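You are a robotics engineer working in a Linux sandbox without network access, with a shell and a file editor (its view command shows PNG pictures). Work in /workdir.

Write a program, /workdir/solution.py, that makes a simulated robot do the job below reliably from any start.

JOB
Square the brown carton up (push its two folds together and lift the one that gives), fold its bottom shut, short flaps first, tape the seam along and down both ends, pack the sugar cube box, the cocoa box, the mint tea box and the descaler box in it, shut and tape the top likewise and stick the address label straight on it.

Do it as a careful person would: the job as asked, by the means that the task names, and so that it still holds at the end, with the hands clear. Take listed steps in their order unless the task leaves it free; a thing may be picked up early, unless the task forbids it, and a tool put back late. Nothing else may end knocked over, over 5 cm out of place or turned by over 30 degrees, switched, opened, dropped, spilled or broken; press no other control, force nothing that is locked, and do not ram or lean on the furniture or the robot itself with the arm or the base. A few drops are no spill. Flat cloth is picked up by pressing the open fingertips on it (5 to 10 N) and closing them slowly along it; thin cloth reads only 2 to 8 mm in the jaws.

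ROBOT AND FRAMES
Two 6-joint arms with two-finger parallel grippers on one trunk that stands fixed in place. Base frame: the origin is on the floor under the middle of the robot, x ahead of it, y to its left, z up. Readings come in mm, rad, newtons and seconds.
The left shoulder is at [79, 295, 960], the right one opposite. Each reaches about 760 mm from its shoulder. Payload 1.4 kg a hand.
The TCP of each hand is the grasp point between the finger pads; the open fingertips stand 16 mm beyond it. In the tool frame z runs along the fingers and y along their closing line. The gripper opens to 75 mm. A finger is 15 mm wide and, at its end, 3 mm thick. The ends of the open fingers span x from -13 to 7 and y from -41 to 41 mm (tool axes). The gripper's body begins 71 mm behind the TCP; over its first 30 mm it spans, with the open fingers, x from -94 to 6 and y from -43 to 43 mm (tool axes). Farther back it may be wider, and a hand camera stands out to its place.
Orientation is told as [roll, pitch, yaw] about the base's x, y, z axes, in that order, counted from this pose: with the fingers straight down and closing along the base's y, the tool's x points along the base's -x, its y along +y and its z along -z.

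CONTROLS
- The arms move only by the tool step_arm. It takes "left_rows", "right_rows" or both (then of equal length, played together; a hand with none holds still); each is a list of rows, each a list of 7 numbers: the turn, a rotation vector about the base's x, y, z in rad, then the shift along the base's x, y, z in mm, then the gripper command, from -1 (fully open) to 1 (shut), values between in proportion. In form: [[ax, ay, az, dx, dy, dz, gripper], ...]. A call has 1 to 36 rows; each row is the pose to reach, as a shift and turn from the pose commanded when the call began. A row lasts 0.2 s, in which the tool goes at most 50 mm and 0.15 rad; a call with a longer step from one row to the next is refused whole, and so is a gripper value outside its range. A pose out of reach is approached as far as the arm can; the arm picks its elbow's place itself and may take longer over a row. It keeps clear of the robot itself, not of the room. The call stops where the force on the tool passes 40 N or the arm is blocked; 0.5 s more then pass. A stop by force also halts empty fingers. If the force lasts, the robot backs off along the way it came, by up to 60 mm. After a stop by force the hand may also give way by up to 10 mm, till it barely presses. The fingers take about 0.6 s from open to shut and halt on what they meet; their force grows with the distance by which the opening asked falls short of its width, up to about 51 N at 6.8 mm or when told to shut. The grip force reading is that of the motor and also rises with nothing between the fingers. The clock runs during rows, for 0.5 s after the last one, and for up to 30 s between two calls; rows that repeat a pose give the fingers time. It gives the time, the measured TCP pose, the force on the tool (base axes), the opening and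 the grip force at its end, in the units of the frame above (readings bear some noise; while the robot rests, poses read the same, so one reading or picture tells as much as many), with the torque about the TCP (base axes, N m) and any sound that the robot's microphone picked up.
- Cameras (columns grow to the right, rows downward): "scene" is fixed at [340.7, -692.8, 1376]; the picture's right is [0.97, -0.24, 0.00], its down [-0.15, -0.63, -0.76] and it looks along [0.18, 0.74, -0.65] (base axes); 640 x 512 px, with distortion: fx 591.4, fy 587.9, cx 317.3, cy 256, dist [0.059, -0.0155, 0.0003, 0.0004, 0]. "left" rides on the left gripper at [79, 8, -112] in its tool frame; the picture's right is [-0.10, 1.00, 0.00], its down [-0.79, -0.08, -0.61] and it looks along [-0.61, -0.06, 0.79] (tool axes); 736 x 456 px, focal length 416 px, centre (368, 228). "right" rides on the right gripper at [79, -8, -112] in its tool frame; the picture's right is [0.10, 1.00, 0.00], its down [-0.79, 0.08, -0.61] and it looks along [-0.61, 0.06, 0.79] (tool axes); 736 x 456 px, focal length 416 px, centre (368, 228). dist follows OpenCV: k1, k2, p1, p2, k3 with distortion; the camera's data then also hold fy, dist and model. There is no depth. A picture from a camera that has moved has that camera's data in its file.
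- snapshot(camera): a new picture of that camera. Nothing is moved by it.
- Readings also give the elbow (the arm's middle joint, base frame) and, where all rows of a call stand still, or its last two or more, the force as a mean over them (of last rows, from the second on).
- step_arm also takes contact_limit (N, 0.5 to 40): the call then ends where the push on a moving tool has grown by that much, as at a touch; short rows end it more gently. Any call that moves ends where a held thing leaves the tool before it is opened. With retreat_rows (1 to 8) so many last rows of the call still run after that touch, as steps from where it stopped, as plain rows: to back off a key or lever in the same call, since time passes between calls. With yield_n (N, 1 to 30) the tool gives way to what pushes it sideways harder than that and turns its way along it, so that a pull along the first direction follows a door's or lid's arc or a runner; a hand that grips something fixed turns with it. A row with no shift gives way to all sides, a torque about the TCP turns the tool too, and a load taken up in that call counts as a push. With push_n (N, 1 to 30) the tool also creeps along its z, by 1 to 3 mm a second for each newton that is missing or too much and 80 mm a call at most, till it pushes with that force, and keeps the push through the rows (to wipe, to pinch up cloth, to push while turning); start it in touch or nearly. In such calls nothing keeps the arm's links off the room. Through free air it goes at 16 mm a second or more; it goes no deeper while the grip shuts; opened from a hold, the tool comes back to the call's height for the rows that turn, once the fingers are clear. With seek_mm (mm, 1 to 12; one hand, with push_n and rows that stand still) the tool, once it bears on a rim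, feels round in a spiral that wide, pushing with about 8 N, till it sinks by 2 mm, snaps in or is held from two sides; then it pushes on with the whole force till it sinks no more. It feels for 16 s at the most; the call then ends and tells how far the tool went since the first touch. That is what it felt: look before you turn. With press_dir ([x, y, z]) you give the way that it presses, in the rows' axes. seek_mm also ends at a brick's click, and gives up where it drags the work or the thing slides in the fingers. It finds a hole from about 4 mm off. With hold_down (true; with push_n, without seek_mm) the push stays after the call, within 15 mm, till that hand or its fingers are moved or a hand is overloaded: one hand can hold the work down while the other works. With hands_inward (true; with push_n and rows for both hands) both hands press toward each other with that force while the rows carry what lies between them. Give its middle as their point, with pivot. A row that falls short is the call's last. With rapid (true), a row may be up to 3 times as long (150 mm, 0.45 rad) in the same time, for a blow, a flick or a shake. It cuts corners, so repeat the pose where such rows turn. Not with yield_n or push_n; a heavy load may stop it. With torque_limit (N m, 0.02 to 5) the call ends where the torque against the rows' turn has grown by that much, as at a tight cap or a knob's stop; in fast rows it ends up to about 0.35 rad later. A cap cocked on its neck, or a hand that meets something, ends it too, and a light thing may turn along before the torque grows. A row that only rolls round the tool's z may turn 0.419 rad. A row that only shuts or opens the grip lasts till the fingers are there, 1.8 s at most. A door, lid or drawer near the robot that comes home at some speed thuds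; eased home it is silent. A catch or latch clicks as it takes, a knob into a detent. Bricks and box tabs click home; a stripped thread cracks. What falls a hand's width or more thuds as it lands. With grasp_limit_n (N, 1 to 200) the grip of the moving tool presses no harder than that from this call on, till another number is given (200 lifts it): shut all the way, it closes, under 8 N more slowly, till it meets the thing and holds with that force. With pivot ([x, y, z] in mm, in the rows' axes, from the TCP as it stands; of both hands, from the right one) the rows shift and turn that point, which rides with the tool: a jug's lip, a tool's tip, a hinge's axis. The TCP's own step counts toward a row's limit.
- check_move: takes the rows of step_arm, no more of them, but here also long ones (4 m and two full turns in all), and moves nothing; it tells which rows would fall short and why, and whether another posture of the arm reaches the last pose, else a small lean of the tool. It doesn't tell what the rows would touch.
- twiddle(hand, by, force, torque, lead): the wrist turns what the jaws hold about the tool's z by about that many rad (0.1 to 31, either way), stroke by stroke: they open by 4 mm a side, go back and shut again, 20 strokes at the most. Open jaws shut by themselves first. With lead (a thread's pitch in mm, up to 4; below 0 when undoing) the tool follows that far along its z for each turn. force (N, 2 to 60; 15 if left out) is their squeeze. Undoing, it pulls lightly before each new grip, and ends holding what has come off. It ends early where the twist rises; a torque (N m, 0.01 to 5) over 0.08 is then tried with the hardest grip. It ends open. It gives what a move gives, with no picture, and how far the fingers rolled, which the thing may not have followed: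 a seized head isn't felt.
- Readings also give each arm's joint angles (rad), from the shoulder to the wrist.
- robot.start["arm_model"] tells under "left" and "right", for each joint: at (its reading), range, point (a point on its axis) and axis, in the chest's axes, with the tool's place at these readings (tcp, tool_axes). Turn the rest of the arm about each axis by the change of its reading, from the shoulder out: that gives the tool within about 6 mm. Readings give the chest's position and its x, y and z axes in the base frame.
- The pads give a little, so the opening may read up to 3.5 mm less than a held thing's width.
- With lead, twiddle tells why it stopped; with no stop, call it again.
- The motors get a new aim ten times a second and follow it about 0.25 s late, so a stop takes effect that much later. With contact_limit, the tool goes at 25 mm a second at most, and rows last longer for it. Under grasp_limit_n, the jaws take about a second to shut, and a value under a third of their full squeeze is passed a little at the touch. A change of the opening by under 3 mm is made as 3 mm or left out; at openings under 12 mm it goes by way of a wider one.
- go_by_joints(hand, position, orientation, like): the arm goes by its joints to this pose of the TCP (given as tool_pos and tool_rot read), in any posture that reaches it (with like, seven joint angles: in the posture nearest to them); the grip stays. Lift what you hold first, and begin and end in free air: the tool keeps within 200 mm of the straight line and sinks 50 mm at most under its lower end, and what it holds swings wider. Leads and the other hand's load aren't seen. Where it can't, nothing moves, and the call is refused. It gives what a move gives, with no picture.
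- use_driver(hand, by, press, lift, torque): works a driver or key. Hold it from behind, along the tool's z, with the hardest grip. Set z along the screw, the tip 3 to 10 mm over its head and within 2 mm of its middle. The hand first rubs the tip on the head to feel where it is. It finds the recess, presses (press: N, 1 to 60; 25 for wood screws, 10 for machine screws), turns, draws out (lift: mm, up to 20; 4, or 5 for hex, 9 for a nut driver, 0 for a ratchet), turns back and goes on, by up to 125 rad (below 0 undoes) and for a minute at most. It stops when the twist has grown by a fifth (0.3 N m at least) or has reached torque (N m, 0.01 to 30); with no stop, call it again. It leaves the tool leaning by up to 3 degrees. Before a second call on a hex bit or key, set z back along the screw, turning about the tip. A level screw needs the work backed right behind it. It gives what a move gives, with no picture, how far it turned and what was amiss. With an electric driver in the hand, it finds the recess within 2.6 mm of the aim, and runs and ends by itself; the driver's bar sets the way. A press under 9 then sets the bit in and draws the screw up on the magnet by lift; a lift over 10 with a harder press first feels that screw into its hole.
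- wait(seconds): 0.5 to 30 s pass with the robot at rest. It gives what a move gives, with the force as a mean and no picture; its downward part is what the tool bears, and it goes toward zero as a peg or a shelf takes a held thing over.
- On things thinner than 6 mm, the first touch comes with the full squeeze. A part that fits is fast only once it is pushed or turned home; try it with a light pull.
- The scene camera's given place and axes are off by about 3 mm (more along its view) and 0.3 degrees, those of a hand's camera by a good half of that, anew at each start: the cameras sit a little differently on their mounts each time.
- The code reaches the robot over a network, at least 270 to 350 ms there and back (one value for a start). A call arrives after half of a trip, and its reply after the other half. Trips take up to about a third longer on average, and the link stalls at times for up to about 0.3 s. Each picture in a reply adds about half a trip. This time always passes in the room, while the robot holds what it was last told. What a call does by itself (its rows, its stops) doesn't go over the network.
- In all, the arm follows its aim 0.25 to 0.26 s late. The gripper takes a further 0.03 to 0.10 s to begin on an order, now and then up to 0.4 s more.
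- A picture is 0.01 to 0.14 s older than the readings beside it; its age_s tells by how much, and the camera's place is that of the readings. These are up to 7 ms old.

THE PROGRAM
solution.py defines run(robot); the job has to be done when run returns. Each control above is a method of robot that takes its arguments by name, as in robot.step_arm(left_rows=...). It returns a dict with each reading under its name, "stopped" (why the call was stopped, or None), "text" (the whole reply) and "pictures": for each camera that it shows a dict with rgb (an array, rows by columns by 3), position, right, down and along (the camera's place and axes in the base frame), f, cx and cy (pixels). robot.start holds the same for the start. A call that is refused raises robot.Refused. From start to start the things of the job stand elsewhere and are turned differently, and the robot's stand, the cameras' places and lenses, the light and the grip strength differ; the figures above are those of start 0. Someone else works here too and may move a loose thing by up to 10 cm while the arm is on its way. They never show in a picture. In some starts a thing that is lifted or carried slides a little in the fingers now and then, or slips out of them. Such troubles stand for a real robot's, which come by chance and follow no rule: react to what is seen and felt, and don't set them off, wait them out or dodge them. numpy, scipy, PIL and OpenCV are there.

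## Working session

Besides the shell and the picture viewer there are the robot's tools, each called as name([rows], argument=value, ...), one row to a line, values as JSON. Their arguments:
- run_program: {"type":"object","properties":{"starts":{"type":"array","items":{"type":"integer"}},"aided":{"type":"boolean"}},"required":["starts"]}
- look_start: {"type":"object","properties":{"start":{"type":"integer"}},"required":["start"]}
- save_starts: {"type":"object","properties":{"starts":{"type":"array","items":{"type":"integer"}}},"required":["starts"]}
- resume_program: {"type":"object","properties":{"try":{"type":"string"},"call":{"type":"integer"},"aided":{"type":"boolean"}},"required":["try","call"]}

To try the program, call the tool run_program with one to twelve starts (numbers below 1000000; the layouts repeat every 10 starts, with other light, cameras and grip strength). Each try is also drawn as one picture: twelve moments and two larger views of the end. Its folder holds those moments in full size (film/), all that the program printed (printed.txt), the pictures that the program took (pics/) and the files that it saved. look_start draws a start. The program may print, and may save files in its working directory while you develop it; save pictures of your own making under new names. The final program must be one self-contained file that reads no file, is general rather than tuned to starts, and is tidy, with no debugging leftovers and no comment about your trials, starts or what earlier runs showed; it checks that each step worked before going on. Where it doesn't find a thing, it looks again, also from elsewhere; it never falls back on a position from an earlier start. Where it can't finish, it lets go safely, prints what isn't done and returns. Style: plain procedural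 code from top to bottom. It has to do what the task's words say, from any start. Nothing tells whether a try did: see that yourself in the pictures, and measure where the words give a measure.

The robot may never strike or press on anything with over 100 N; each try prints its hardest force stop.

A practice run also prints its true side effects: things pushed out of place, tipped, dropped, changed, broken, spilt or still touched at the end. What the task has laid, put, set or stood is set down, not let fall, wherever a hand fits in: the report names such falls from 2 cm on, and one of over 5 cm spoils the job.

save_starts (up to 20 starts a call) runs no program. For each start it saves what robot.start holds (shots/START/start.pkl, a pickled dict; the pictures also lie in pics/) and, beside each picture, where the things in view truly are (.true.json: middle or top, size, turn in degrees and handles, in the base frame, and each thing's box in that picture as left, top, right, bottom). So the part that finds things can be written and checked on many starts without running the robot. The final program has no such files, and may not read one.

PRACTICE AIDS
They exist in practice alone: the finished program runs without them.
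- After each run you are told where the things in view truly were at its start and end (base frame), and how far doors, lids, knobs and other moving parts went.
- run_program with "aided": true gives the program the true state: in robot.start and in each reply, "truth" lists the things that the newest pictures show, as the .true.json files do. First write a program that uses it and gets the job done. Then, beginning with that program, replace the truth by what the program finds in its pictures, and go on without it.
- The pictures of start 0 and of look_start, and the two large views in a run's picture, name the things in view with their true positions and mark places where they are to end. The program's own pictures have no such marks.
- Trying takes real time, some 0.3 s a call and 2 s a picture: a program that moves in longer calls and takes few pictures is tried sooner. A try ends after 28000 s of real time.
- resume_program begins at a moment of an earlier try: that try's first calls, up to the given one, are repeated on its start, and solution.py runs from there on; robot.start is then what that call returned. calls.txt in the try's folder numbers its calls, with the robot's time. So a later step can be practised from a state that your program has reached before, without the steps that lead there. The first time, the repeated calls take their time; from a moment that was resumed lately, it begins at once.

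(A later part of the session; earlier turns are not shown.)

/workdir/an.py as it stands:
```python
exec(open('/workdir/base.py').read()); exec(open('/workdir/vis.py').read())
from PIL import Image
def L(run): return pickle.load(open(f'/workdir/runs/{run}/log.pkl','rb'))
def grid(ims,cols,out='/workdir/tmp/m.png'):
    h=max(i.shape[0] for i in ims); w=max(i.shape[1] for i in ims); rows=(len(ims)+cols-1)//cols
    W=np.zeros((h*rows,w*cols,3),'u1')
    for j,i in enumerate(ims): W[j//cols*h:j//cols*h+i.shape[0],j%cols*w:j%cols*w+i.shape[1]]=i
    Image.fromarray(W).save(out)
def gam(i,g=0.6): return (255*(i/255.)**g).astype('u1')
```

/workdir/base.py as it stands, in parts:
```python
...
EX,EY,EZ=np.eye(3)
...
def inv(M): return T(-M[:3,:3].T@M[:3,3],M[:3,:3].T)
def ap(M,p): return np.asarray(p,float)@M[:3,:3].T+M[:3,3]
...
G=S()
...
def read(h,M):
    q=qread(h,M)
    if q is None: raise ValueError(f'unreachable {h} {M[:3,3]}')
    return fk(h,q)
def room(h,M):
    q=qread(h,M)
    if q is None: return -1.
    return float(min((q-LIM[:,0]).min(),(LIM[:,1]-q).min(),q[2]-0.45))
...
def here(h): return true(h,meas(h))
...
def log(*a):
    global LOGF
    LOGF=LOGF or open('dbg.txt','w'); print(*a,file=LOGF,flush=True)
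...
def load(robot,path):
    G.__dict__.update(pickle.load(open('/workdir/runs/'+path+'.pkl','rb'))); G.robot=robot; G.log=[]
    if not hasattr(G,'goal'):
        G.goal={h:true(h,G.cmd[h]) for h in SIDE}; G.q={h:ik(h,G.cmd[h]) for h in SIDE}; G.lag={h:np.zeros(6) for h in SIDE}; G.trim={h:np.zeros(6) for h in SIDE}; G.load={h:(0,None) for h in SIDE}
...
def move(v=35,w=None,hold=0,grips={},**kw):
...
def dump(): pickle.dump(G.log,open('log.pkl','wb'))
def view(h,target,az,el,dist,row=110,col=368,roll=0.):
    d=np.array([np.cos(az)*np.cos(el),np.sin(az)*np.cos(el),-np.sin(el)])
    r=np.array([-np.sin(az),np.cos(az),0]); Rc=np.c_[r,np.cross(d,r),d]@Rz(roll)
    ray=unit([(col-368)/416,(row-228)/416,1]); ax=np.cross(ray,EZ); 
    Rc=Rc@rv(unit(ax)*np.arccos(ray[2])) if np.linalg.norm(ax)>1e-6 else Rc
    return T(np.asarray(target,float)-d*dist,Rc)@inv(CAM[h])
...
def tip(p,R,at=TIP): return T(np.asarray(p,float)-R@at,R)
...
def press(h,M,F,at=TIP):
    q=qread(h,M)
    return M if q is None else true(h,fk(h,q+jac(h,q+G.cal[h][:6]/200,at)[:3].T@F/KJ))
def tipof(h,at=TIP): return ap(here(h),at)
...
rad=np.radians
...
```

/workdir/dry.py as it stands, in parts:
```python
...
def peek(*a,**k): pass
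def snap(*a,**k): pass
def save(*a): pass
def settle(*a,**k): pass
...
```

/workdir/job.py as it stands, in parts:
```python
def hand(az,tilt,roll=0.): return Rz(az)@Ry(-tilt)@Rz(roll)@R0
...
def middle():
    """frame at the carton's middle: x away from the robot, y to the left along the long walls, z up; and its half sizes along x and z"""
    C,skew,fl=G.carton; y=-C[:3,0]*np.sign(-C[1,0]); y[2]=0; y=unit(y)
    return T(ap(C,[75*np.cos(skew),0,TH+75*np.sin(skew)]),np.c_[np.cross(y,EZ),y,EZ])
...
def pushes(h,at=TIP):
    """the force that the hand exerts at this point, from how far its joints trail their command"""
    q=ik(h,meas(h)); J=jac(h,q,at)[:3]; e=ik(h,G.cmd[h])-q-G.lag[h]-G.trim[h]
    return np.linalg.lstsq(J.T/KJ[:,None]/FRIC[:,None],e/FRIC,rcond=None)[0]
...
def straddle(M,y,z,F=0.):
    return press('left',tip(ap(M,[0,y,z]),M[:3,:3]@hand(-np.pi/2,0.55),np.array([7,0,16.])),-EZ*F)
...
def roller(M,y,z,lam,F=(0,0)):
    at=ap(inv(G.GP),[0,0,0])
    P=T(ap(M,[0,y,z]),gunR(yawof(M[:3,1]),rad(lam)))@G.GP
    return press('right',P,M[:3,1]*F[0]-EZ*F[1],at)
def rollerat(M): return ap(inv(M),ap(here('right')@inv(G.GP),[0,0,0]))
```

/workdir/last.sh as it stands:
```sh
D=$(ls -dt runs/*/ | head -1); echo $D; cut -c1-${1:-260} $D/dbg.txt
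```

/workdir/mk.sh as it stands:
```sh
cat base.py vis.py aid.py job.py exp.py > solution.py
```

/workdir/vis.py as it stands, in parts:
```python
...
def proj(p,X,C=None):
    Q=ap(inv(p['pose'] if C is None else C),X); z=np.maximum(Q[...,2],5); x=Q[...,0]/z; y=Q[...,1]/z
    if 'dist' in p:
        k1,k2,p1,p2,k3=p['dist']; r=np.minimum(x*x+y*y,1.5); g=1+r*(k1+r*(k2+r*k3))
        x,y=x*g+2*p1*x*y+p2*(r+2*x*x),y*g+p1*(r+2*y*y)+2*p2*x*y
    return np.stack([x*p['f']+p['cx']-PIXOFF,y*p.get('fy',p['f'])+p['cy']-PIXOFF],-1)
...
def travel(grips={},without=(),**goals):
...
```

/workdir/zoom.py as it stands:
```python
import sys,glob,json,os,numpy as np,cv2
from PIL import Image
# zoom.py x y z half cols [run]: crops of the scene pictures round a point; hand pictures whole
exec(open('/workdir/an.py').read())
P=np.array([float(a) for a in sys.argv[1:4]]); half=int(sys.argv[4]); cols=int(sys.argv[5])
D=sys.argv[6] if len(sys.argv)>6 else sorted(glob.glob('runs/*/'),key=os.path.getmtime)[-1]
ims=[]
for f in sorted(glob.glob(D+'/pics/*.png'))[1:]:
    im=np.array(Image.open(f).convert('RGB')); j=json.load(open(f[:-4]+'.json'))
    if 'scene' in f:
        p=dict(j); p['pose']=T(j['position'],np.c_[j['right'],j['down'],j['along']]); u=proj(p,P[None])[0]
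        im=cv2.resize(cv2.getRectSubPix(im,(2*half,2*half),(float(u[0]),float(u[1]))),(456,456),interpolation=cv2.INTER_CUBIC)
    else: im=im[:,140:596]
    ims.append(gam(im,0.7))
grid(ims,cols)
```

resume_program(try="045_start2", call=134, aided=true)

```text
start 2: the program ran to its end; ended at 475 s after 71 calls; force stops 0; side effects: parcel back bottom is still touched; parcel front bottom is still touched; parcel gun is still touched; picture: runs/058_start2/film.png
truly, at the start (base frame, mm): brown carton middle [455.0, 44.0, 752.0], turned -90.0 degrees; sugar cube box middle [360.0, 244.0, 768.0], turned 0.0 degrees; brown carton inside top [410.0, 44.0, 828.0], turned -90.0 degrees; cocoa box middle [360.0, 344.0, 770.0], turned 0.0 degrees; mint tea box middle [485.0, 244.0, 770.0], turned 0.0 degrees; descaler box middle [485.0, 344.0, 765.0], turned 0.0 degrees; address label middle [614.0, 269.0, 825.0], turned -90.0 degrees; brown carton front bottom flap middle [366.0, 44.0, 752.0], turned to 0.0 degrees (shut 90.0, open 0.0); brown carton left bottom flap middle [370.0, 74.0, 758.0], turned to 0.0 degrees (shut 90.0, open 0.0); brown carton back bottom flap middle [366.0, -106.0, 761.0], turned to 0.0 degrees (shut 90.0, open 0.0); brown carton right bottom flap middle [370.0, -136.0, 754.0], turned to -0.0 degrees (shut 90.0, open 0.0); brown carton left wall middle [455.0, 74.0, 758.0], turned to 2.0 degrees (shut 90.0, open 0.0); brown carton back wall middle [455.0, -106.0, 761.0], turned to 178.0 degrees (shut 90.0, open 0.0); brown carton right wall middle [455.0, -136.0, 754.0], turned to 2.0 degrees (shut 90.0, open 0.0); brown carton left top flap middle [540.0, 74.0, 758.0], turned to 0.0 degrees (shut 90.0, open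 0.0); brown carton front top flap middle [544.0, 44.0, 752.0], turned to 0.0 degrees (shut 90.0, open 0.0)
truly, at the end (base frame, mm): brown carton middle [408.0, -137.0, 876.0], turned -43.0 degrees; brown carton inside top [460.0, -81.0, 921.0], turned -43.0 degrees; mint tea box middle [485.0, 244.0, 770.0], turned 0.0 degrees; descaler box middle [485.0, 344.0, 765.0], turned 0.0 degrees; address label middle [614.0, 269.0, 825.0], turned -90.0 degrees; brown carton left bottom flap middle [411.0, -38.0, 919.0], turned to 96.6 degrees (shut 90.0, open 0.0); brown carton front bottom flap middle [434.0, -109.0, 927.0], turned to 90.5 degrees (shut 90.0, open 0.0); brown carton back bottom flap middle [491.0, -57.0, 927.0], turned to 90.5 degrees (shut 90.0, open 0.0); red tape gun middle [609.0, -224.0, 1026.0], turned 142.0 degrees; brown carton back wall middle [517.0, -29.0, 876.0], turned to 92.6 degrees (shut 90.0, open 0.0); brown carton right bottom flap middle [514.0, -129.0, 919.0], turned to 97.0 degrees (shut 90.0, open 0.0); brown carton left top flap middle [384.0, -11.0, 791.0], turned to -0.0 degrees (shut 90.0, open 0.0); brown carton right wall middle [541.0, -156.0, 876.0], turned to 87.4 degrees (shut 90.0, open 0.0); brown carton front top flap middle [408.0, -137.0, 788.0], turned to 0.6 degrees (shut 90.0, open 0.0); brown carton back top flap middle [517.0, -30.0, 788.0], turned to 1.4 degrees (shut 90.0, open 0.0); brown carton right top flap middle [541.0, -156.0, 792.0], turned to -0.0 degrees (shut 90.0, open 0.0)
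truly, parts that move: brown carton front bottom flap turns from 90 (shut) to 0 (open) degrees: 0 at the start, 0 to 90.5 on the way, 90.5 at the end; brown carton left bottom flap turns from 90 (shut) to 0 (open) degrees: 0 at the start, 0 to 97 on the way, 96.6 at the end; brown carton back bottom flap turns from 90 (shut) to 0 (open) degrees: 0 at the start, -0.5 to 90.5 on the way, 90.5 at the end; brown carton right bottom flap turns from 90 (shut) to 0 (open) degrees: -0 at the start, -0 to 97.4 on the way, 97 at the end; brown carton left wall turns from 90 (shut) to 0 (open) degrees: 2 at the start, 2 to 90.4 on the way, 87.4 at the end; brown carton back wall turns from 90 (shut) to 0 (open) degrees: 178 at the start, 89.6 to 178 on the way, 92.6 at the end; brown carton right wall turns from 90 (shut) to 0 (open) degrees: 2 at the start, 2 to 90.4 on the way, 87.4 at the end; brown carton left top flap turns from 90 (shut) to 0 (open) degrees: 0 at the start, 0 to 0 on the way, -0 at the end
SAVED long call 173
SAVED gun call 193
SAVED hold call 205
```

```bash
cd /workdir && sh last.sh 200 | grep -v "^#.*; $" | tail -42
```

```text
runs/058_start2/
travel right 1 lack 0
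   settled 2 ('right', array([ 0. , -0.2,  2.9]))
   settled 1 ('right', array([ 0.2, -0.6, -0.3]))
   TRUE pinch mid [427.8 -25.  876.8] u [  -1.7 -100.     0. ] w [  -0.3   -0.  -100. ] skew 90 flaps [ 0. 97. -0. 97.  1. -0.  1. -0.] 12 0.6
   TRUE held 30 mid [426.9 -26.  876.4] u [  -3.  -100.    -0.1] w [   0.1    0.1 -100. ] skew 90 flaps [ 0. 97. 27. 97.  2. -0.  1. -0.] 11 0.7
   TRUE held 60 mid [427.5 -25.5 876.3] u [  -2.3 -100.     0.1] w [   0.1   -0.1 -100. ] skew 90 flaps [ 0. 97. 57. 97.  2. -0.  2. -0.] 10 0.7
   TRUE held 82 mid [427.8 -25.1 876.3] u [  -1.3 -100.     0.1] w [  -0.    -0.1 -100. ] skew 90 flaps [ 0. 97. 79. 97.  2. -0.  2. -0.] 10 0.8
   TRUE back mid [439.2 -40.9 877.7] u [ 41.7 -90.9   0.4] w [   1.3    0.2 -100. ] skew 87 flaps [ 0. 97. 44. 97.  2. -0.  1. -0.] 10 0.7
   TRUE rest mid [439.9 -41.  876.3] u [ 41.9 -90.8   0. ] w [  -0.1   -0.  -100. ] skew 87 flaps [ 0. 97. 44. 97.  2. -0.  1. -0.] 10 0.9
travel left 1 lack 0
   settled 1 ('left', array([ 0.8, -0.1,  0.3]))
   settled 0 ('left', array([-0.8, -0.7,  0.4]))
   TRUE pinch mid [438.  -41.2 876.6] u [ 42.1 -90.7  -0.1] w [  -0.1    0.1 -100. ] skew 87 flaps [ 0. 97. 44. 97.  2. -0.  1. -0.] 10 0.8
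   TRUE held 30 mid [438.7 -42.2 876.9] u [ 41.6 -90.9   0.2] w [  -0.1   -0.3 -100. ] skew 89 flaps [29. 97. 44. 97.  2. -0.  1. -0.] 10 0.7
   TRUE held 60 mid [452.  -41.4 883.3] u [ 44.9 -89.3   2.3] w [ -4.6  -4.8 -99.8] skew 89 flaps [52. 97. 44. 97.  1. -0.  1. -0.] 11 0.6
   TRUE held 82 mid [443.5 -46.  879.9] u [ 41.7 -90.9   1.8] w [  -1.1   -2.5 -100. ] skew 88 flaps [79. 97. 44. 97.  1. -0.  1. -0.] 11 0.6
   TRUE back mid [472.  -92.7 877.1] u [ 77.2 -63.5  -0.8] w [  -0.5    0.7 -100. ] skew 88 flaps [48. 97. 43. 97.  0. -0.  1. -0.] 11 0.7
   TRUE rest mid [462.  -84.8 876.5] u [ 73.2 -68.2   0.1] w [   0.1   -0.  -100. ] skew 87 flaps [44. 97. 44. 97.  0. -0.  1. -0.] 10 0.8
travel right 1 lack 0
   settled 1 ('right', array([-0.1,  0.3, -0.3]))
   settled 1 ('right', array([-0.9,  0.5, -0.3]))
   settled 1 ('right', array([ 0. , -0. ,  0.3]))
travel right 1 lack 0
   settled 0 ('right', array([-0.8,  0.6, -0.8]))
   settled 0 ('right', array([-0.2, -0.1, -1.3]))
travel right 2 lack 0
travel left 2 lack 0
   settled 2 ('left', array([ 0.8, -1. ,  4.4]))
88 [-0.1 43.4 89.8] [ 0.4 -0.4 -1.6] 64.8
78 [-2.6 44.7 78.3] [ 0.9 -0.4 -4.6] 60.9
68 [-2.  44.5 65.3] [ 0.3  0.1 -6.5] 51.9
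60 [-2.5 45.5 56.3] [ 0.3  0.1 -8.3] 43.5
54 [-2.2 46.3 47.5] [ 0.2  0.2 -9.7] 37.2
52 [-2.4 47.8 45.8] [  0.6  -0.2 -12.2] 34.5
   TRUE hold mid [462.5 -83.3 876.4] u [ 73.4 -67.9   0.1] w [   0.1   -0.1 -100. ] skew 87 flaps [90. 97. 90. 97.  1. -0.  1. -0.] 11 0.7
```

```bash
cd /workdir && cat > exp.py <<'EOF'
def st(tag,M):
    log(tag,'roller',rollerat(M),pushes('right',ap(inv(G.GP),[0,0,0]))-[0,0,4.4],G.last['stopped'])
def round_corner(M,corner,side,lam):
    """side -1: up the first wall on to the top; +1: from the top down the last wall"""
    for k in range(16):
        p=rollerat(M)[1:]; d=p-corner; a=np.arctan2(d[0],d[1])
        if (d[0]>8 if side<0 else d[1]<-5): return True
        a=np.clip(a+0.15,*sorted((0,side*np.pi/2))); n=np.array([np.sin(a),np.cos(a)]); t=np.array([n[1],-n[0]]); F=-3.2*n+0.4*t
        move(right=roller(M,*(p+4*t),lam,(F[0],-F[1])),v=8,hold=1,quiet=True); st('corner %.0f'%np.degrees(a),M)
def run(robot):
    load(robot,'058_start2/st_hold'); M=middle(); at=ap(inv(G.GP),[0,0,0]); N=4; lam=57
    move(right=roller(M,-128,0,0),v=10,quiet=True); settle('right',at=at); st('near',M)
    move(right=[roller(M,-119,0,0),roller(M,-119,0,0,(N,0))],v=4,hold=2,quiet=True); st('touch',M)
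    move(right=roller(M,-119,42,0,(N,0)),v=4,hold=1,quiet=True); st('up',M)
    round_corner(M,np.array([rollerat(M)[1]+13,48.5]),-1,0)
    top=rollerat(M)[2]
    move(right=[roller(M,-80,top,0,(0,N)),roller(M,-10,top,0,(0,N))],v=5,hold=1,quiet=True); st('top',M); peek(); save('t1')
    move(left=[straddle(M,45,50,4),straddle(M,45,52),straddle(M,60,85)],v=10)
    R=hand(rad(-90),1.1); travel(left=tip(ap(M,[150,20,110]),R),grips={'left':1}); peek()
    move(right=roller(M,92,top,lam,(0,N)),v=5,w=0.04,hold=1,quiet=True); st('top',M); snap('left'); save('t2')
    move(left=[tip(ap(M,[48,-40,90]),R),tip(ap(M,[48,-40,64]),R)],v=12); settle('left')
    move(left=[tip(ap(M,[48,-40,58]),R),press('left',tip(ap(M,[48,-40,58]),R),-EZ*8)],v=8,hold=1); log(ap(inv(M),tipof('left'))); peek(); save('t3')
    round_corner(M,np.array([106,rollerat(M)[2]-13]),1,lam)
    move(right=roller(M,rollerat(M)[1],0,lam,(-3,0)),v=4,hold=1,quiet=True); st('down',M); peek(); snap('right'); save('t4')
EOF
sh mk.sh; python3 dry.py; grep -n "travel\|MARG" tmp/dry/dbg.txt
```

```text
dry ok, calls 249 worst (0.33033602775148246, 'left', 226, array([ 0.2,  0.9,  0.8,  1. ,  0.5, -1.1]))
22:travel left 1 lack 0
```

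resume_program(try="058_start2", call=205, aided=true)

```text
start 2: the program ran to its end; ended at 552 s after 41 calls; force stops 0; side effects: parcel gun is still touched; picture: runs/059_start2/film.png
truly, at the start (base frame, mm): brown carton middle [455.0, 44.0, 752.0], turned -90.0 degrees; sugar cube box middle [360.0, 244.0, 768.0], turned 0.0 degrees; brown carton inside top [410.0, 44.0, 828.0], turned -90.0 degrees; cocoa box middle [360.0, 344.0, 770.0], turned 0.0 degrees; mint tea box middle [485.0, 244.0, 770.0], turned 0.0 degrees; descaler box middle [485.0, 344.0, 765.0], turned 0.0 degrees; address label middle [614.0, 269.0, 825.0], turned -90.0 degrees; brown carton front bottom flap middle [366.0, 44.0, 752.0], turned to 0.0 degrees (shut 90.0, open 0.0); brown carton left bottom flap middle [370.0, 74.0, 758.0], turned to 0.0 degrees (shut 90.0, open 0.0); brown carton back bottom flap middle [366.0, -106.0, 761.0], turned to 0.0 degrees (shut 90.0, open 0.0); brown carton right bottom flap middle [370.0, -136.0, 754.0], turned to -0.0 degrees (shut 90.0, open 0.0); brown carton left wall middle [455.0, 74.0, 758.0], turned to 2.0 degrees (shut 90.0, open 0.0); brown carton back wall middle [455.0, -106.0, 761.0], turned to 178.0 degrees (shut 90.0, open 0.0); brown carton right wall middle [455.0, -136.0, 754.0], turned to 2.0 degrees (shut 90.0, open 0.0); brown carton left top flap middle [540.0, 74.0, 758.0], turned to 0.0 degrees (shut 90.0, open 0.0); brown carton front top flap middle [544.0, 44.0, 752.0], turned to 0.0 degrees (shut 90.0, open 0.0)
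truly, at the end (base frame, mm): brown carton middle [238.0, 66.0, 874.0], turned -47.0 degrees; descaler box middle [485.0, 344.0, 765.0], turned 0.0 degrees; address label middle [614.0, 269.0, 825.0], turned -90.0 degrees; red tape gun middle [342.0, 13.0, 1001.0], turned -44.0 degrees; brown carton right bottom flap middle [340.0, 67.0, 926.0], turned to 96.7 degrees (shut 90.0, open 0.0); brown carton front bottom flap middle [253.0, 88.0, 949.0], turned to 52.8 degrees (shut 90.0, open 0.0); brown carton back bottom flap middle [325.0, 147.0, 956.0], turned to 51.5 degrees (shut 90.0, open 0.0); brown carton right wall middle [369.0, 38.0, 887.0], turned to 87.4 degrees (shut 90.0, open 0.0); brown carton right top flap middle [377.0, 36.0, 803.0], turned to 0.0 degrees (shut 90.0, open 0.0); brown carton back wall middle [355.0, 166.0, 884.0], turned to 92.6 degrees (shut 90.0, open 0.0); brown carton front top flap middle [247.0, 65.0, 785.0], turned to 0.5 degrees (shut 90.0, open 0.0); carton leaflet middle [790.0, -61.0, 883.0], turned -90.0 degrees; label feeder middle [640.0, 269.0, 787.0], turned -90.0 degrees
truly, parts that move: brown carton front bottom flap turns from 90 (shut) to 0 (open) degrees: 0 at the start, 0 to 90.5 on the way, 52.8 at the end; brown carton left bottom flap turns from 90 (shut) to 0 (open) degrees: 0 at the start, 0 to 97 on the way, 96.4 at the end; brown carton back bottom flap turns from 90 (shut) to 0 (open) degrees: 0 at the start, -0.5 to 90.5 on the way, 51.5 at the end; brown carton right bottom flap turns from 90 (shut) to 0 (open) degrees: -0 at the start, -0 to 97.4 on the way, 96.7 at the end; brown carton left wall turns from 90 (shut) to 0 (open) degrees: 2 at the start, 2 to 90.4 on the way, 87.4 at the end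; brown carton back wall turns from 90 (shut) to 0 (open) degrees: 178 at the start, 89.6 to 178 on the way, 92.6 at the end; brown carton right wall turns from 90 (shut) to 0 (open) degrees: 2 at the start, 2 to 90.4 on the way, 87.4 at the end; brown carton left top flap turns from 90 (shut) to 0 (open) degrees: 0 at the start, 0 to 1.4 on the way, 1.4 at the end
SAVED t1 call 228
SAVED t2 call 234
SAVED t3 call 240
SAVED t4 call 246
```

```bash
cd /workdir && sh last.sh 200 | sed 's/ R \[.*;//' ; python3 zoom.py 440 -60 940 150 4
```

```text
runs/059_start2/
   settled 2 ('right', array([-0.1, -0.6, -0.6]))
near roller [  -0.5 -128.4   -0.6] [ 0.7 -0.  -0.1] None
touch roller [  -2.3 -118.4   -0.9] [-2.2  3.2 -0.6] None
#210 t=485.9 ['heard: rip, rip']
up roller [  -3.6 -117.8   35.9] [-2.4  3.   0.4] None
corner -90 roller [  -3.1 -118.3   38.7] [-1.5  2.8  0.2] None
corner -90 roller [  -3.2 -118.3   39.2] [-1.8  2.5  0.4] None
corner -90 roller [  -3.1 -118.7   39.7] [-1.8  2.5  0.3] None
corner -90 roller [  -3.1 -118.8   39.9] [-1.9  2.4  0.4] None
corner -90 roller [  -3.1 -118.7   40.1] [-1.9  2.4  0.4] None
corner -90 roller [  -3.  -118.7   40.5] [-2.   2.3  0.5] None
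corner -90 roller [  -3.  -118.7   40.8] [-1.9  2.4  0.4] None
corner -90 roller [  -2.8 -118.7   41. ] [-2.1  2.3  0.5] None
corner -90 roller [  -2.7 -118.3   41.3] [-2.1  2.1  0.6] None
corner -90 roller [  -2.6 -118.2   41.5] [-2.1  2.1  0.7] None
corner -90 roller [  -2.5 -118.3   41.8] [-2.1  2.2  0.6] None
corner -90 roller [  -2.4 -118.4   41.8] [-2.2  2.1  0.6] None
corner -90 roller [  -2.3 -118.5   41.9] [-2.2  2.1  0.7] None
corner -90 roller [  -2.  -118.3   42.1] [-2.2  2.   0.5] None
corner -90 roller [  -2.2 -118.2   43.1] [-2.1  2.1  0.4] None
corner -90 roller [  -2.1 -118.1   43.5] [-2.2  2.   0.4] None
#227 t=511.1 ['heard: rip']
top roller [  -9.3 -101.4   41.3] [-4.2  6.6 -1.8] None
   TRUE  mid [458.4 -78.7 880.7] u [ 73.4 -67.7   4.4] w [  3.2  -3.  -99.9] skew 87 flaps [90. 97. 90. 97.  1. -0.  1. -0.] 9 0.5
#229 t=515.0 L [417.6 -40.  981.2] e=[0.9 1.  2.5] r=[-0.   0.1  0.5] F=[-1.4  0.  -1.6] w=34.2/0.1; ['heard: rip']
travel left 1 lack 0
   TRUE  mid [394.6  -1.5 876.4] u [ 73.5 -67.8   0.2] w [   0.3   -0.  -100. ] skew 87 flaps [53. 97. 53. 96.  1.  0.  1. -0.] 10 0.6
#232 t=527.4 ['heard: snap']
top roller [-22.1  85.6  15.2] [-1.1  1.5 -1.2] None
#235 t=536.8 L [525.9 -60.5 953.4] e=[ 1.5 -0.9  8.4] r=[-0.4 -0.8  0.1] F=[1.8 0.5 1.4] w=0.0/38.4; 
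   settled 2 ('left', array([-1.3,  0.4, -1.9]))
#239 t=543.3 L [508.  -39.9 881.4] e=[-1.9  0.3  0.4] r=[ 0.1  0.3 -0.2] F=[ 1.1 -0.1  0.6] w=0.0/38.8; 
[ 51.8 -13.9  -1.7]
   TRUE  mid [288.1 112.3 885.4] u [ 67.3 -71.3  19.8] w [ 23.4  -5.  -97.1] skew 87 flaps [51. 97. 52. 96.  0.  0.  1. -0.] 11 0.7
corner 0 roller [-11.8  86.    4.7] [-0.9  1.4 -2.2] None
corner 0 roller [-9.7 83.  -1.7] [-2.1  1.3 -2. ] None
corner 0 roller [-6.6 82.9 -5.2] [-0.9  1.1 -2.8] None
down roller [-12.6  60.7   8.8] [-0.   0.4 -1.4] None
   TRUE  mid [296.6 116.1 878.7] u [ 67.4 -73.4   8. ] w [ 10.1  -1.5 -99.5] skew 87 flaps [53. 97. 52. 96.  0.  0.  1.  1.] 12 0.7
```

View /workdir/tmp/m.png

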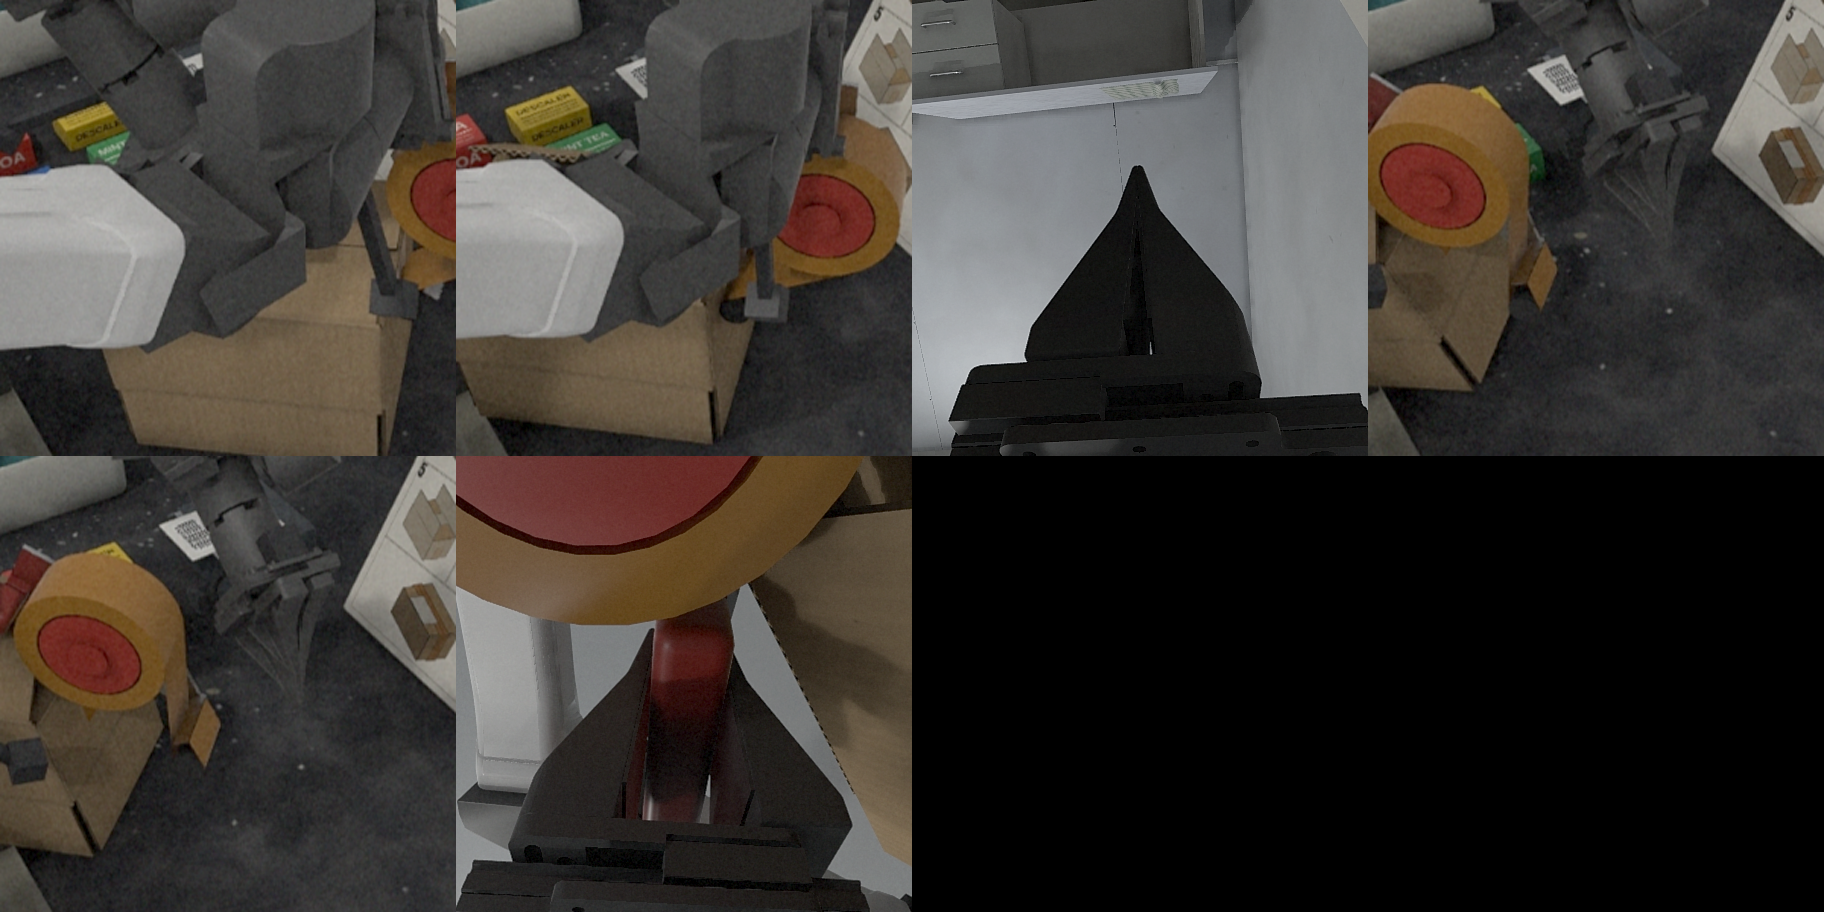

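```bash
cd /workdir && python3 - <<'EOF'
s=open('exp.py').read()
i=s.index('def round_corner'); j=s.index('def run')
s=s[:i]+'''def round_corner(M,corner,side,lam):
    """side -1: up the first wall on to the top; +1: from the top down the last wall"""
    lead=6; p=rollerat(M)[1:]
    for k in range(16):
        d=p-corner; a=np.arctan2(d[0],d[1])
        if (d[0]>8 if side<0 else d[1]<-5): return True
        a=np.clip(a,*sorted((0,side*np.pi/2))); n=np.array([np.sin(a),np.cos(a)]); t=np.array([n[1],-n[0]]); F=-3*n+0.4*t
        move(right=roller(M,*(p+lead*t),lam,(F[0],-F[1])),v=8,hold=1,quiet=True); st('corner %.0f %d'%(np.degrees(a),lead),M)
        p,before=rollerat(M)[1:],p; lead=lead+3 if (p-before)@t<2.5 else 6
    raise RuntimeError('corner')
'''+s[j:]
open('exp.py','w').write(s)
EOF
sh mk.sh
```

```text
(no output)
```

resume_program(try="058_start2", call=205, aided=true)

```text
start 2: the program ran to its end; ended at 560 s after 45 calls; force stops 0; side effects: parcel back bottom is still touched; parcel gun is still touched; picture: runs/060_start2/film.png
truly, at the start (base frame, mm): brown carton middle [455.0, 44.0, 752.0], turned -90.0 degrees; sugar cube box middle [360.0, 244.0, 768.0], turned 0.0 degrees; brown carton inside top [410.0, 44.0, 828.0], turned -90.0 degrees; cocoa box middle [360.0, 344.0, 770.0], turned 0.0 degrees; mint tea box middle [485.0, 244.0, 770.0], turned 0.0 degrees; descaler box middle [485.0, 344.0, 765.0], turned 0.0 degrees; address label middle [614.0, 269.0, 825.0], turned -90.0 degrees; brown carton front bottom flap middle [366.0, 44.0, 752.0], turned to 0.0 degrees (shut 90.0, open 0.0); brown carton left bottom flap middle [370.0, 74.0, 758.0], turned to 0.0 degrees (shut 90.0, open 0.0);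 brown carton back bottom flap middle [366.0, -106.0, 761.0], turned to 0.0 degrees (shut 90.0, open 0.0); brown carton right bottom flap middle [370.0, -136.0, 754.0], turned to -0.0 degrees (shut 90.0, open 0.0); brown carton left wall middle [455.0, 74.0, 758.0], turned to 2.0 degrees (shut 90.0, open 0.0); brown carton back wall middle [455.0, -106.0, 761.0], turned to 178.0 degrees (shut 90.0, open 0.0); brown carton right wall middle [455.0, -136.0, 754.0], turned to 2.0 degrees (shut 90.0, open 0.0); brown carton left top flap middle [540.0, 74.0, 758.0], turned to 0.0 degrees (shut 90.0, open 0.0); brown carton front top flap middle [544.0, 44.0, 752.0], turned to 0.0 degrees (shut 90.0, open 0.0)
truly, at the end (base frame, mm): brown carton middle [410.0, -146.0, 876.0], turned -40.0 degrees; sugar cube box middle [360.0, 244.0, 768.0], turned 0.0 degrees; brown carton inside top [460.0, -87.0, 921.0], turned -40.0 degrees; cocoa box middle [360.0, 344.0, 770.0], turned 0.0 degrees; mint tea box middle [485.0, 244.0, 770.0], turned 0.0 degrees; descaler box middle [485.0, 344.0, 765.0], turned 0.0 degrees; address label middle [614.0, 269.0, 825.0], turned -90.0 degrees; brown carton back bottom flap middle [490.0, -62.0, 927.0], turned to 90.4 degrees (shut 90.0, open 0.0); brown carton back wall middle [514.0, -32.0, 876.0], turned to 92.6 degrees (shut 90.0, open 0.0); brown carton right bottom flap middle [516.0, -132.0, 919.0], turned to 96.9 degrees (shut 90.0, open 0.0); red tape gun middle [304.0, 51.0, 1000.0], turned -43.0 degrees; brown carton front bottom flap middle [435.0, -116.0, 927.0], turned to 90.4 degrees (shut 90.0, open 0.0); brown carton right wall middle [544.0, -158.0, 876.0], turned to 87.4 degrees (shut 90.0, open 0.0); brown carton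 left bottom flap middle [409.0, -46.0, 919.0], turned to 96.5 degrees (shut 90.0, open 0.0); brown carton left wall middle [381.0, -20.0, 876.0], turned to 87.4 degrees (shut 90.0, open 0.0); brown carton right top flap middle [544.0, -158.0, 791.0], turned to -0.0 degrees (shut 90.0, open 0.0)
truly, parts that move: brown carton front bottom flap turns from 90 (shut) to 0 (open) degrees: 0 at the start, 0 to 90.5 on the way, 90.4 at the end; brown carton left bottom flap turns from 90 (shut) to 0 (open) degrees: 0 at the start, 0 to 96.6 on the way, 96.5 at the end; brown carton back bottom flap turns from 90 (shut) to 0 (open) degrees: 0 at the start, 0 to 90.5 on the way, 90.4 at the end; brown carton right bottom flap turns from 90 (shut) to 0 (open) degrees: -0 at the start, -0 to 97 on the way, 96.9 at the end; brown carton left wall turns from 90 (shut) to 0 (open) degrees: 2 at the start, 2 to 87.4 on the way, 87.4 at the end; brown carton back wall turns from 90 (shut) to 0 (open) degrees: 178 at the start, 92.6 to 178 on the way, 92.6 at the end; brown carton right wall turns from 90 (shut) to 0 (open) degrees: 2 at the start, 2 to 87.4 on the way, 87.4 at the end; brown carton left top flap turns from 90 (shut) to 0 (open) degrees: 0 at the start, 0 to 0 on the way, -0 at the end
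SAVED t1 call 221
SAVED t2 call 227
SAVED t3 call 233
SAVED t4 call 250
```

```bash
cd /workdir && sh last.sh 200 | sed 's/ R \[.*;//' ; python3 zoom.py 440 -60 940 150 4
```

```text
runs/060_start2/
   settled 2 ('right', array([ 0.8, -0.6, -0.6]))
near roller [   0.1 -129.    -0.6] [ 0.7  0.  -0.2] None
touch roller [  -1.5 -118.5   -1.2] [-2.5  2.8 -0.2] None
#210 t=485.9 ['heard: rip, rip']
up roller [  -2.1 -117.7   35.5] [-2.6  2.6  0.3] None
corner -90 6 roller [  -1.8 -119.2   40.2] [-1.5  2.5  0.2] None
corner -90 6 roller [  -1.7 -118.9   43.4] [-1.7  2.1  0.2] None
corner -90 6 roller [  -1.4 -118.9   45.2] [-1.8  2.   0.1] None
corner -90 9 roller [  -1.1 -118.    50.8] [-1.7  1.9 -0.1] None
corner -80 6 roller [   0.  -113.6   57.5] [-2.1  1.3  0.1] None
corner -44 6 roller [  -0.5 -112.1   58.7] [-2.   1.3 -1.1] None
#217 t=494.6 ['heard: rip']
corner -36 9 roller [  -0.4 -109.5   61.1] [-2.1  1.  -1.3] None
corner -21 6 roller [  -0.7 -110.4   61. ] [-1.2  1.1 -2.1] None
corner -24 9 roller [  0.6 -89.1  63.5] [-0.7 -0.8 -2.7] None
#220 t=501.9 ['heard: rip, rip, rip']
top roller [ -0.9 -12.   63.1] [ 0.3 -0.1 -4.1] None
   TRUE  mid [462.5 -83.  876.4] u [ 73.3 -68.    0.2] w [   0.    -0.2 -100. ] skew 87 flaps [90. 97. 90. 97.  0. -0.  1. -0.] 11 0.6
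#222 t=505.8 L [418.5 -42.2 979.3] e=[ 1.8 -1.3  0.6] r=[-0.4 -0.1  0.3] F=[ 0.6 -0.5 -2.9] w=34.2/0.1; 
travel left 3 lack 0
   TRUE  mid [462.5 -83.  876.5] u [ 73.3 -68.    0. ] w [  -0.    -0.1 -100. ] skew 87 flaps [90. 97. 90. 97.  0. -0.  1. -0.] 11 0.7
#225 t=522.9 ['heard: rip, rip']
#226 t=528.2 ['heard: rip, rip, rip']
top roller [-4.1 89.6 62.1] [ 0.1  0.6 -5.1] None
#228 t=532.2 L [526.7 -60.  952.3] e=[ 2.2 -0.5  7.3] r=[-0.2 -0.7  0.2] F=[-9.2  3.8 -0.8] w=0.0/38.9; 
   settled 2 ('left', array([-0.7, -0.4, -0.3]))
#232 t=538.7 L [525.6 -59.8 936. ] e=[ 15.8 -19.6  55.1] r=[-7.6 -8.  -3. ] F=[-1.1 -0.4  9.3] w=0.0/38.9; 
[ 48.6 -41.   55. ]
   TRUE  mid [462.5 -83.1 876.3] u [ 73.3 -68.    0.1] w [  -0.1   -0.2 -100. ] skew 87 flaps [90. 97. 90. 97.  1. -0.  1. -0.] 10 0.5
corner 0 6 roller [-3.5 94.6 62.1] [ 0.   0.9 -4.4] None
corner 0 6 roller [-2.6 99.9 62. ] [ 0.5  0.9 -4.6] None
corner 0 6 roller [ -3.3 105.2  61.9] [ 0.7  1.  -4.7] None
corner 0 6 roller [ -2.8 110.1  62. ] [ 0.1  0.9 -4.5] None
corner 17 6 roller [ -4.2 110.4  61.6] [-0.4  0.4 -4.1] None
corner 19 9 roller [ -5.1 111.3  61.8] [-0.6  0.5 -4.1] None
corner 22 12 roller [ -5.5 113.6  61.3] [-0.9  0.5 -4. ] None
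#241 t=549.2 ['heard: rip']
corner 31 15 roller [ -4.5 119.9  55.7] [ 0.8  0.1 -4.4] None
corner 64 6 roller [ -3.4 118.5  54.7] [ 3.1 -0.7 -4. ] None
corner 65 9 roller [ -1.9 118.5  54.9] [ 3.  -0.9 -4.1] None
corner 64 12 roller [ -0.2 119.   54.9] [ 2.4 -1.  -4.3] None
corner 65 15 roller [ -0.1 119.1  54.8] [ 1.4 -1.  -3.8] None
corner 65 18 roller [  0.5 119.3  54.4] [ 1.3 -1.  -4.4] None
corner 67 21 roller [ -1.1 124.1  41.6] [ 2.2 -1.2 -3.6] None
down roller [ -3.8 118.5   3.3] [ 2.4 -1.1 -1.6] None
   TRUE  mid [462.4 -88.9 876.3] u [ 76.4 -64.5   0. ] w [   0.   -0. -100.] skew 87 flaps [90. 97. 90. 96.  1. -0.  1. -0.] 9 0.6
```

View /workdir/tmp/m.png

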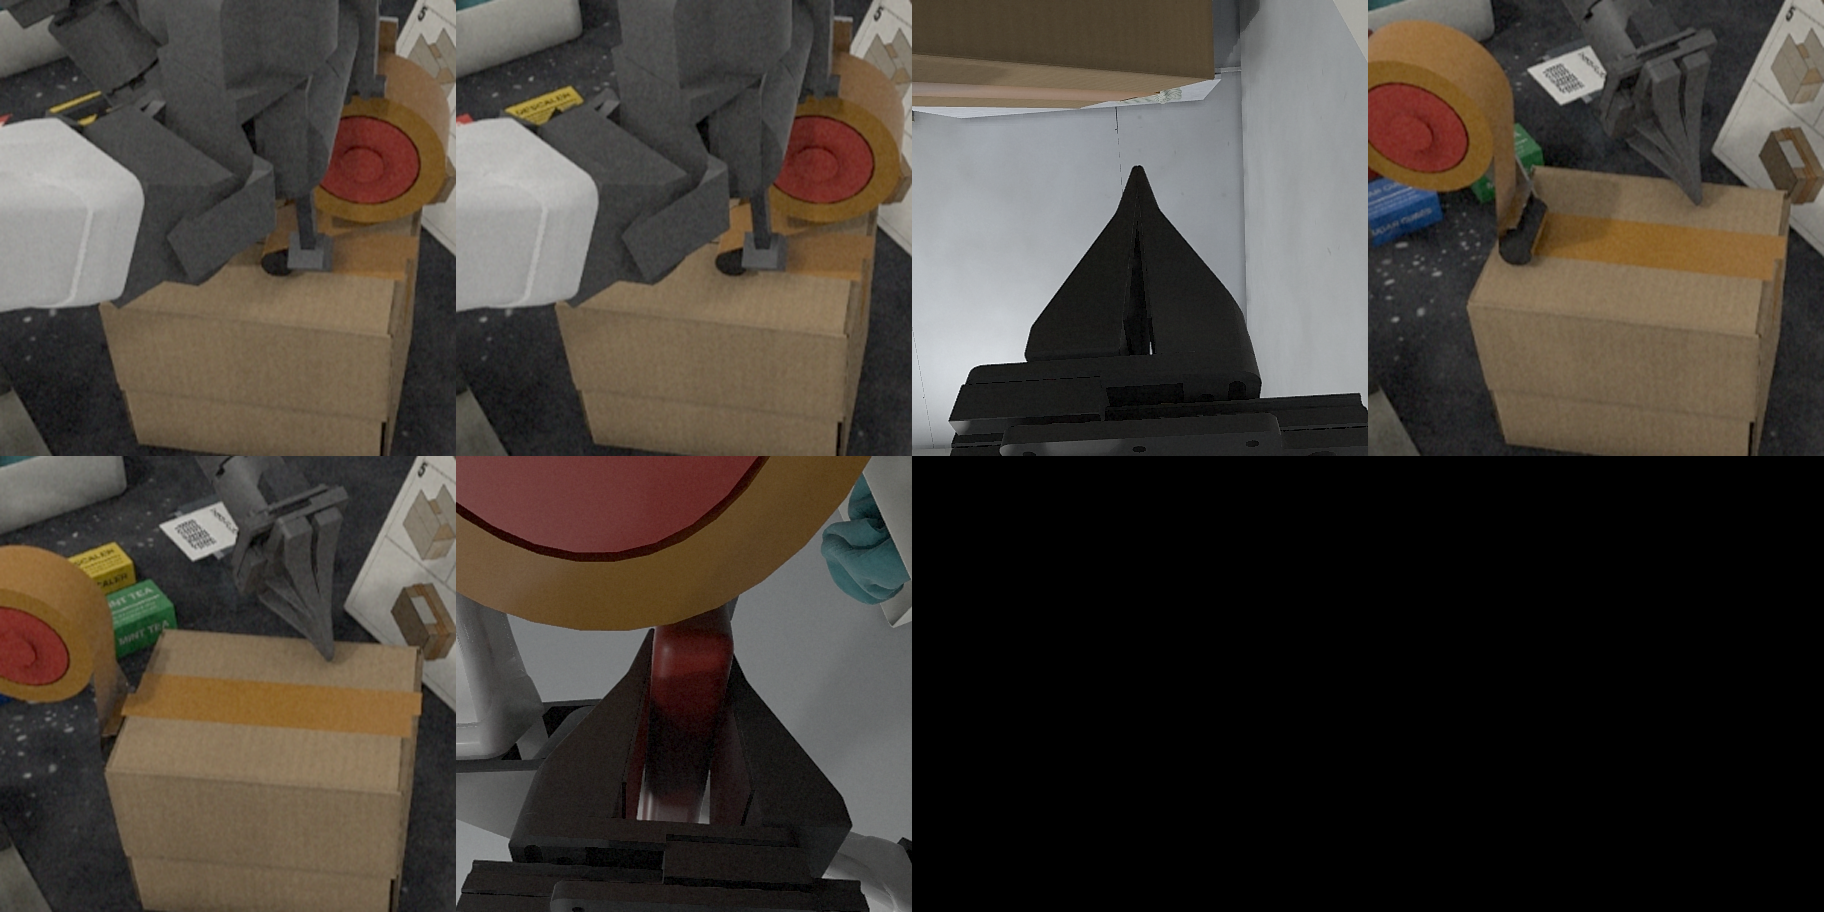

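```bash
cd /workdir && cat > exp.py <<'EOF'
def run(robot):
    load(robot,'060_start2/st_t2'); M=middle()
    for tgt,az,el,d in (((0,100,75),-125,5,190),((0,100,75),-125,35,190)):
        best=max((view('left',ap(M,tgt),rad(az+a),rad(el),d,110,368,r) for r in np.arange(-3.1,3.2,0.2) for a in (0,10,20,30)),key=lambda P:room('left',P)-0.0*P[2,3])
        log(room('left',best),best[:3,3]); travel(left=best,grips={'left':-1}); p=snap('left'); log(inv(here('right')@inv(G.GP))@p['pose'])
    dump()
EOF
sh mk.sh; python3 dry.py 2>&1 | tail -3; cat tmp/dry/dbg.txt
```

```text
    ~~~^^^
  File "<string>", line 651, in run
TypeError: 'NoneType' object is not subscriptable
0.6592217102737624 [373.4  40.7 980.4]
travel left 1 lack 0
```

resume_program(try="060_start2", call=227, aided=true)

```text
start 2: the program ran to its end; ended at 537 s after 4 calls; force stops 0; side effects: parcel gun is still touched; picture: runs/061_start2/film.png
truly, at the start (base frame, mm): brown carton middle [455.0, 44.0, 752.0], turned -90.0 degrees; sugar cube box middle [360.0, 244.0, 768.0], turned 0.0 degrees; brown carton inside top [410.0, 44.0, 828.0], turned -90.0 degrees; cocoa box middle [360.0, 344.0, 770.0], turned 0.0 degrees; mint tea box middle [485.0, 244.0, 770.0], turned 0.0 degrees; descaler box middle [485.0, 344.0, 765.0], turned 0.0 degrees; address label middle [614.0, 269.0, 825.0], turned -90.0 degrees; brown carton front bottom flap middle [366.0, 44.0, 752.0], turned to 0.0 degrees (shut 90.0, open 0.0); brown carton left bottom flap middle [370.0, 74.0, 758.0], turned to 0.0 degrees (shut 90.0, open 0.0); brown carton back bottom flap middle [366.0, -106.0, 761.0], turned to 0.0 degrees (shut 90.0, open 0.0); brown carton right bottom flap middle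 [370.0, -136.0, 754.0], turned to -0.0 degrees (shut 90.0, open 0.0); brown carton left wall middle [455.0, 74.0, 758.0], turned to 2.0 degrees (shut 90.0, open 0.0); brown carton back wall middle [455.0, -106.0, 761.0], turned to 178.0 degrees (shut 90.0, open 0.0); brown carton right wall middle [455.0, -136.0, 754.0], turned to 2.0 degrees (shut 90.0, open 0.0); brown carton left top flap middle [540.0, 74.0, 758.0], turned to 0.0 degrees (shut 90.0, open 0.0); brown carton front top flap middle [544.0, 44.0, 752.0], turned to 0.0 degrees (shut 90.0, open 0.0)
truly, at the end (base frame, mm): brown carton middle [405.0, -140.0, 876.0], turned -43.0 degrees; sugar cube box middle [360.0, 244.0, 768.0], turned 0.0 degrees; brown carton inside top [457.0, -84.0, 923.0], turned -43.0 degrees; cocoa box middle [360.0, 344.0, 770.0], turned 0.0 degrees; mint tea box middle [485.0, 244.0, 770.0], turned 0.0 degrees; descaler box middle [485.0, 344.0, 765.0], turned 0.0 degrees; address label middle [614.0, 269.0, 825.0], turned -90.0 degrees; red tape gun middle [310.0, 9.0, 1053.0], turned -66.0 degrees; brown carton left bottom flap middle [408.0, -41.0, 920.0], turned to 96.6 degrees (shut 90.0, open 0.0); brown carton back bottom flap middle [488.0, -60.0, 929.0], turned to 90.3 degrees (shut 90.0, open 0.0); brown carton left wall middle [382.0, -13.0, 878.0], turned to 87.4 degrees (shut 90.0, open 0.0); brown carton front bottom flap middle [431.0, -113.0, 927.0], turned to 90.5 degrees (shut 90.0, open 0.0); brown carton back wall middle [514.0, -32.0, 880.0], turned to 92.6 degrees (shut 90.0, open 0.0); brown carton right bottom flap middle [511.0, -132.0, 920.0], turned to 96.9 degrees (shut 90.0, open 0.0); brown carton left top flap middle [383.0, -12.0, 793.0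], turned to -0.0 degrees (shut 90.0, open 0.0); brown carton right wall middle [538.0, -158.0, 878.0], turned to 87.4 degrees (shut 90.0, open 0.0)
truly, parts that move: brown carton front bottom flap turns from 90 (shut) to 0 (open) degrees: 0 at the start, 0 to 90.5 on the way, 90.5 at the end; brown carton left bottom flap turns from 90 (shut) to 0 (open) degrees: 0 at the start, 0 to 96.6 on the way, 96.6 at the end; brown carton back bottom flap turns from 90 (shut) to 0 (open) degrees: 0 at the start, 0 to 90.5 on the way, 90.3 at the end; brown carton right bottom flap turns from 90 (shut) to 0 (open) degrees: -0 at the start, -0 to 97 on the way, 96.9 at the end; brown carton left wall turns from 90 (shut) to 0 (open) degrees: 2 at the start, 2 to 87.4 on the way, 87.4 at the end; brown carton back wall turns from 90 (shut) to 0 (open) degrees: 178 at the start, 92.6 to 178 on the way, 92.6 at the end; brown carton right wall turns from 90 (shut) to 0 (open) degrees: 2 at the start, 2 to 87.4 on the way, 87.4 at the end; brown carton left top flap turns from 90 (shut) to 0 (open) degrees: 0 at the start, 0 to 0 on the way, -0 at the end
```

```bash
cd /workdir && sh last.sh 200 | sed 's/ R \[.*;//' ; cat > t.py <<'EOF'
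exec(open('an.py').read())
import glob,os
D=sorted(glob.glob('runs/*/'),key=os.path.getmtime)[-1]; G.__dict__.update(pickle.load(open('runs/060_start2/st_t2.pkl','rb')))
ims=[]
for e in pickle.load(open(D+'log.pkl','rb')):
    p=e['pic']; Gn=e['hands']['right']@inv(G.GP)
    X,Y=np.meshgrid(np.arange(-70,40,1/6),np.arange(70,-40,-1/6)); 
    u=proj(p,ap(Gn,np.stack([X,Y,X*0-25],-1))).astype('f4'); im=gam(cv2.remap(p['rgb'],u[...,0],u[...,1],cv2.INTER_CUBIC))
    for k in range(-70,40,10):
        for l in range(-30,71,10): cv2.circle(im,((k+70)*6,(70-l)*6),3 if k==0 or l==0 else 1,(0,255,0),-1)
    ims+=[gam(p['rgb']),im]
grid(ims,2)
EOF
python3 t.py
```

```text
runs/061_start2/
0.6592217102737624 [373.4  40.7 980.4]
travel left 1 lack 0
[[   0.    -0.9    0.5 -149.2]
 [   0.9    0.3    0.4  -14.4]
 [  -0.4    0.4    0.8 -205.8]
 [   0.     0.     0.     1. ]]
0.744353146499044 [ 376.5   16.5 1006.6]
travel left 1 lack 0
[[   0.3   -0.6    0.8 -203.7]
 [   0.9    0.5   -0.    92.3]
 [  -0.4    0.7    0.7 -168.1]
 [   0.     0.     0.     1. ]]
```

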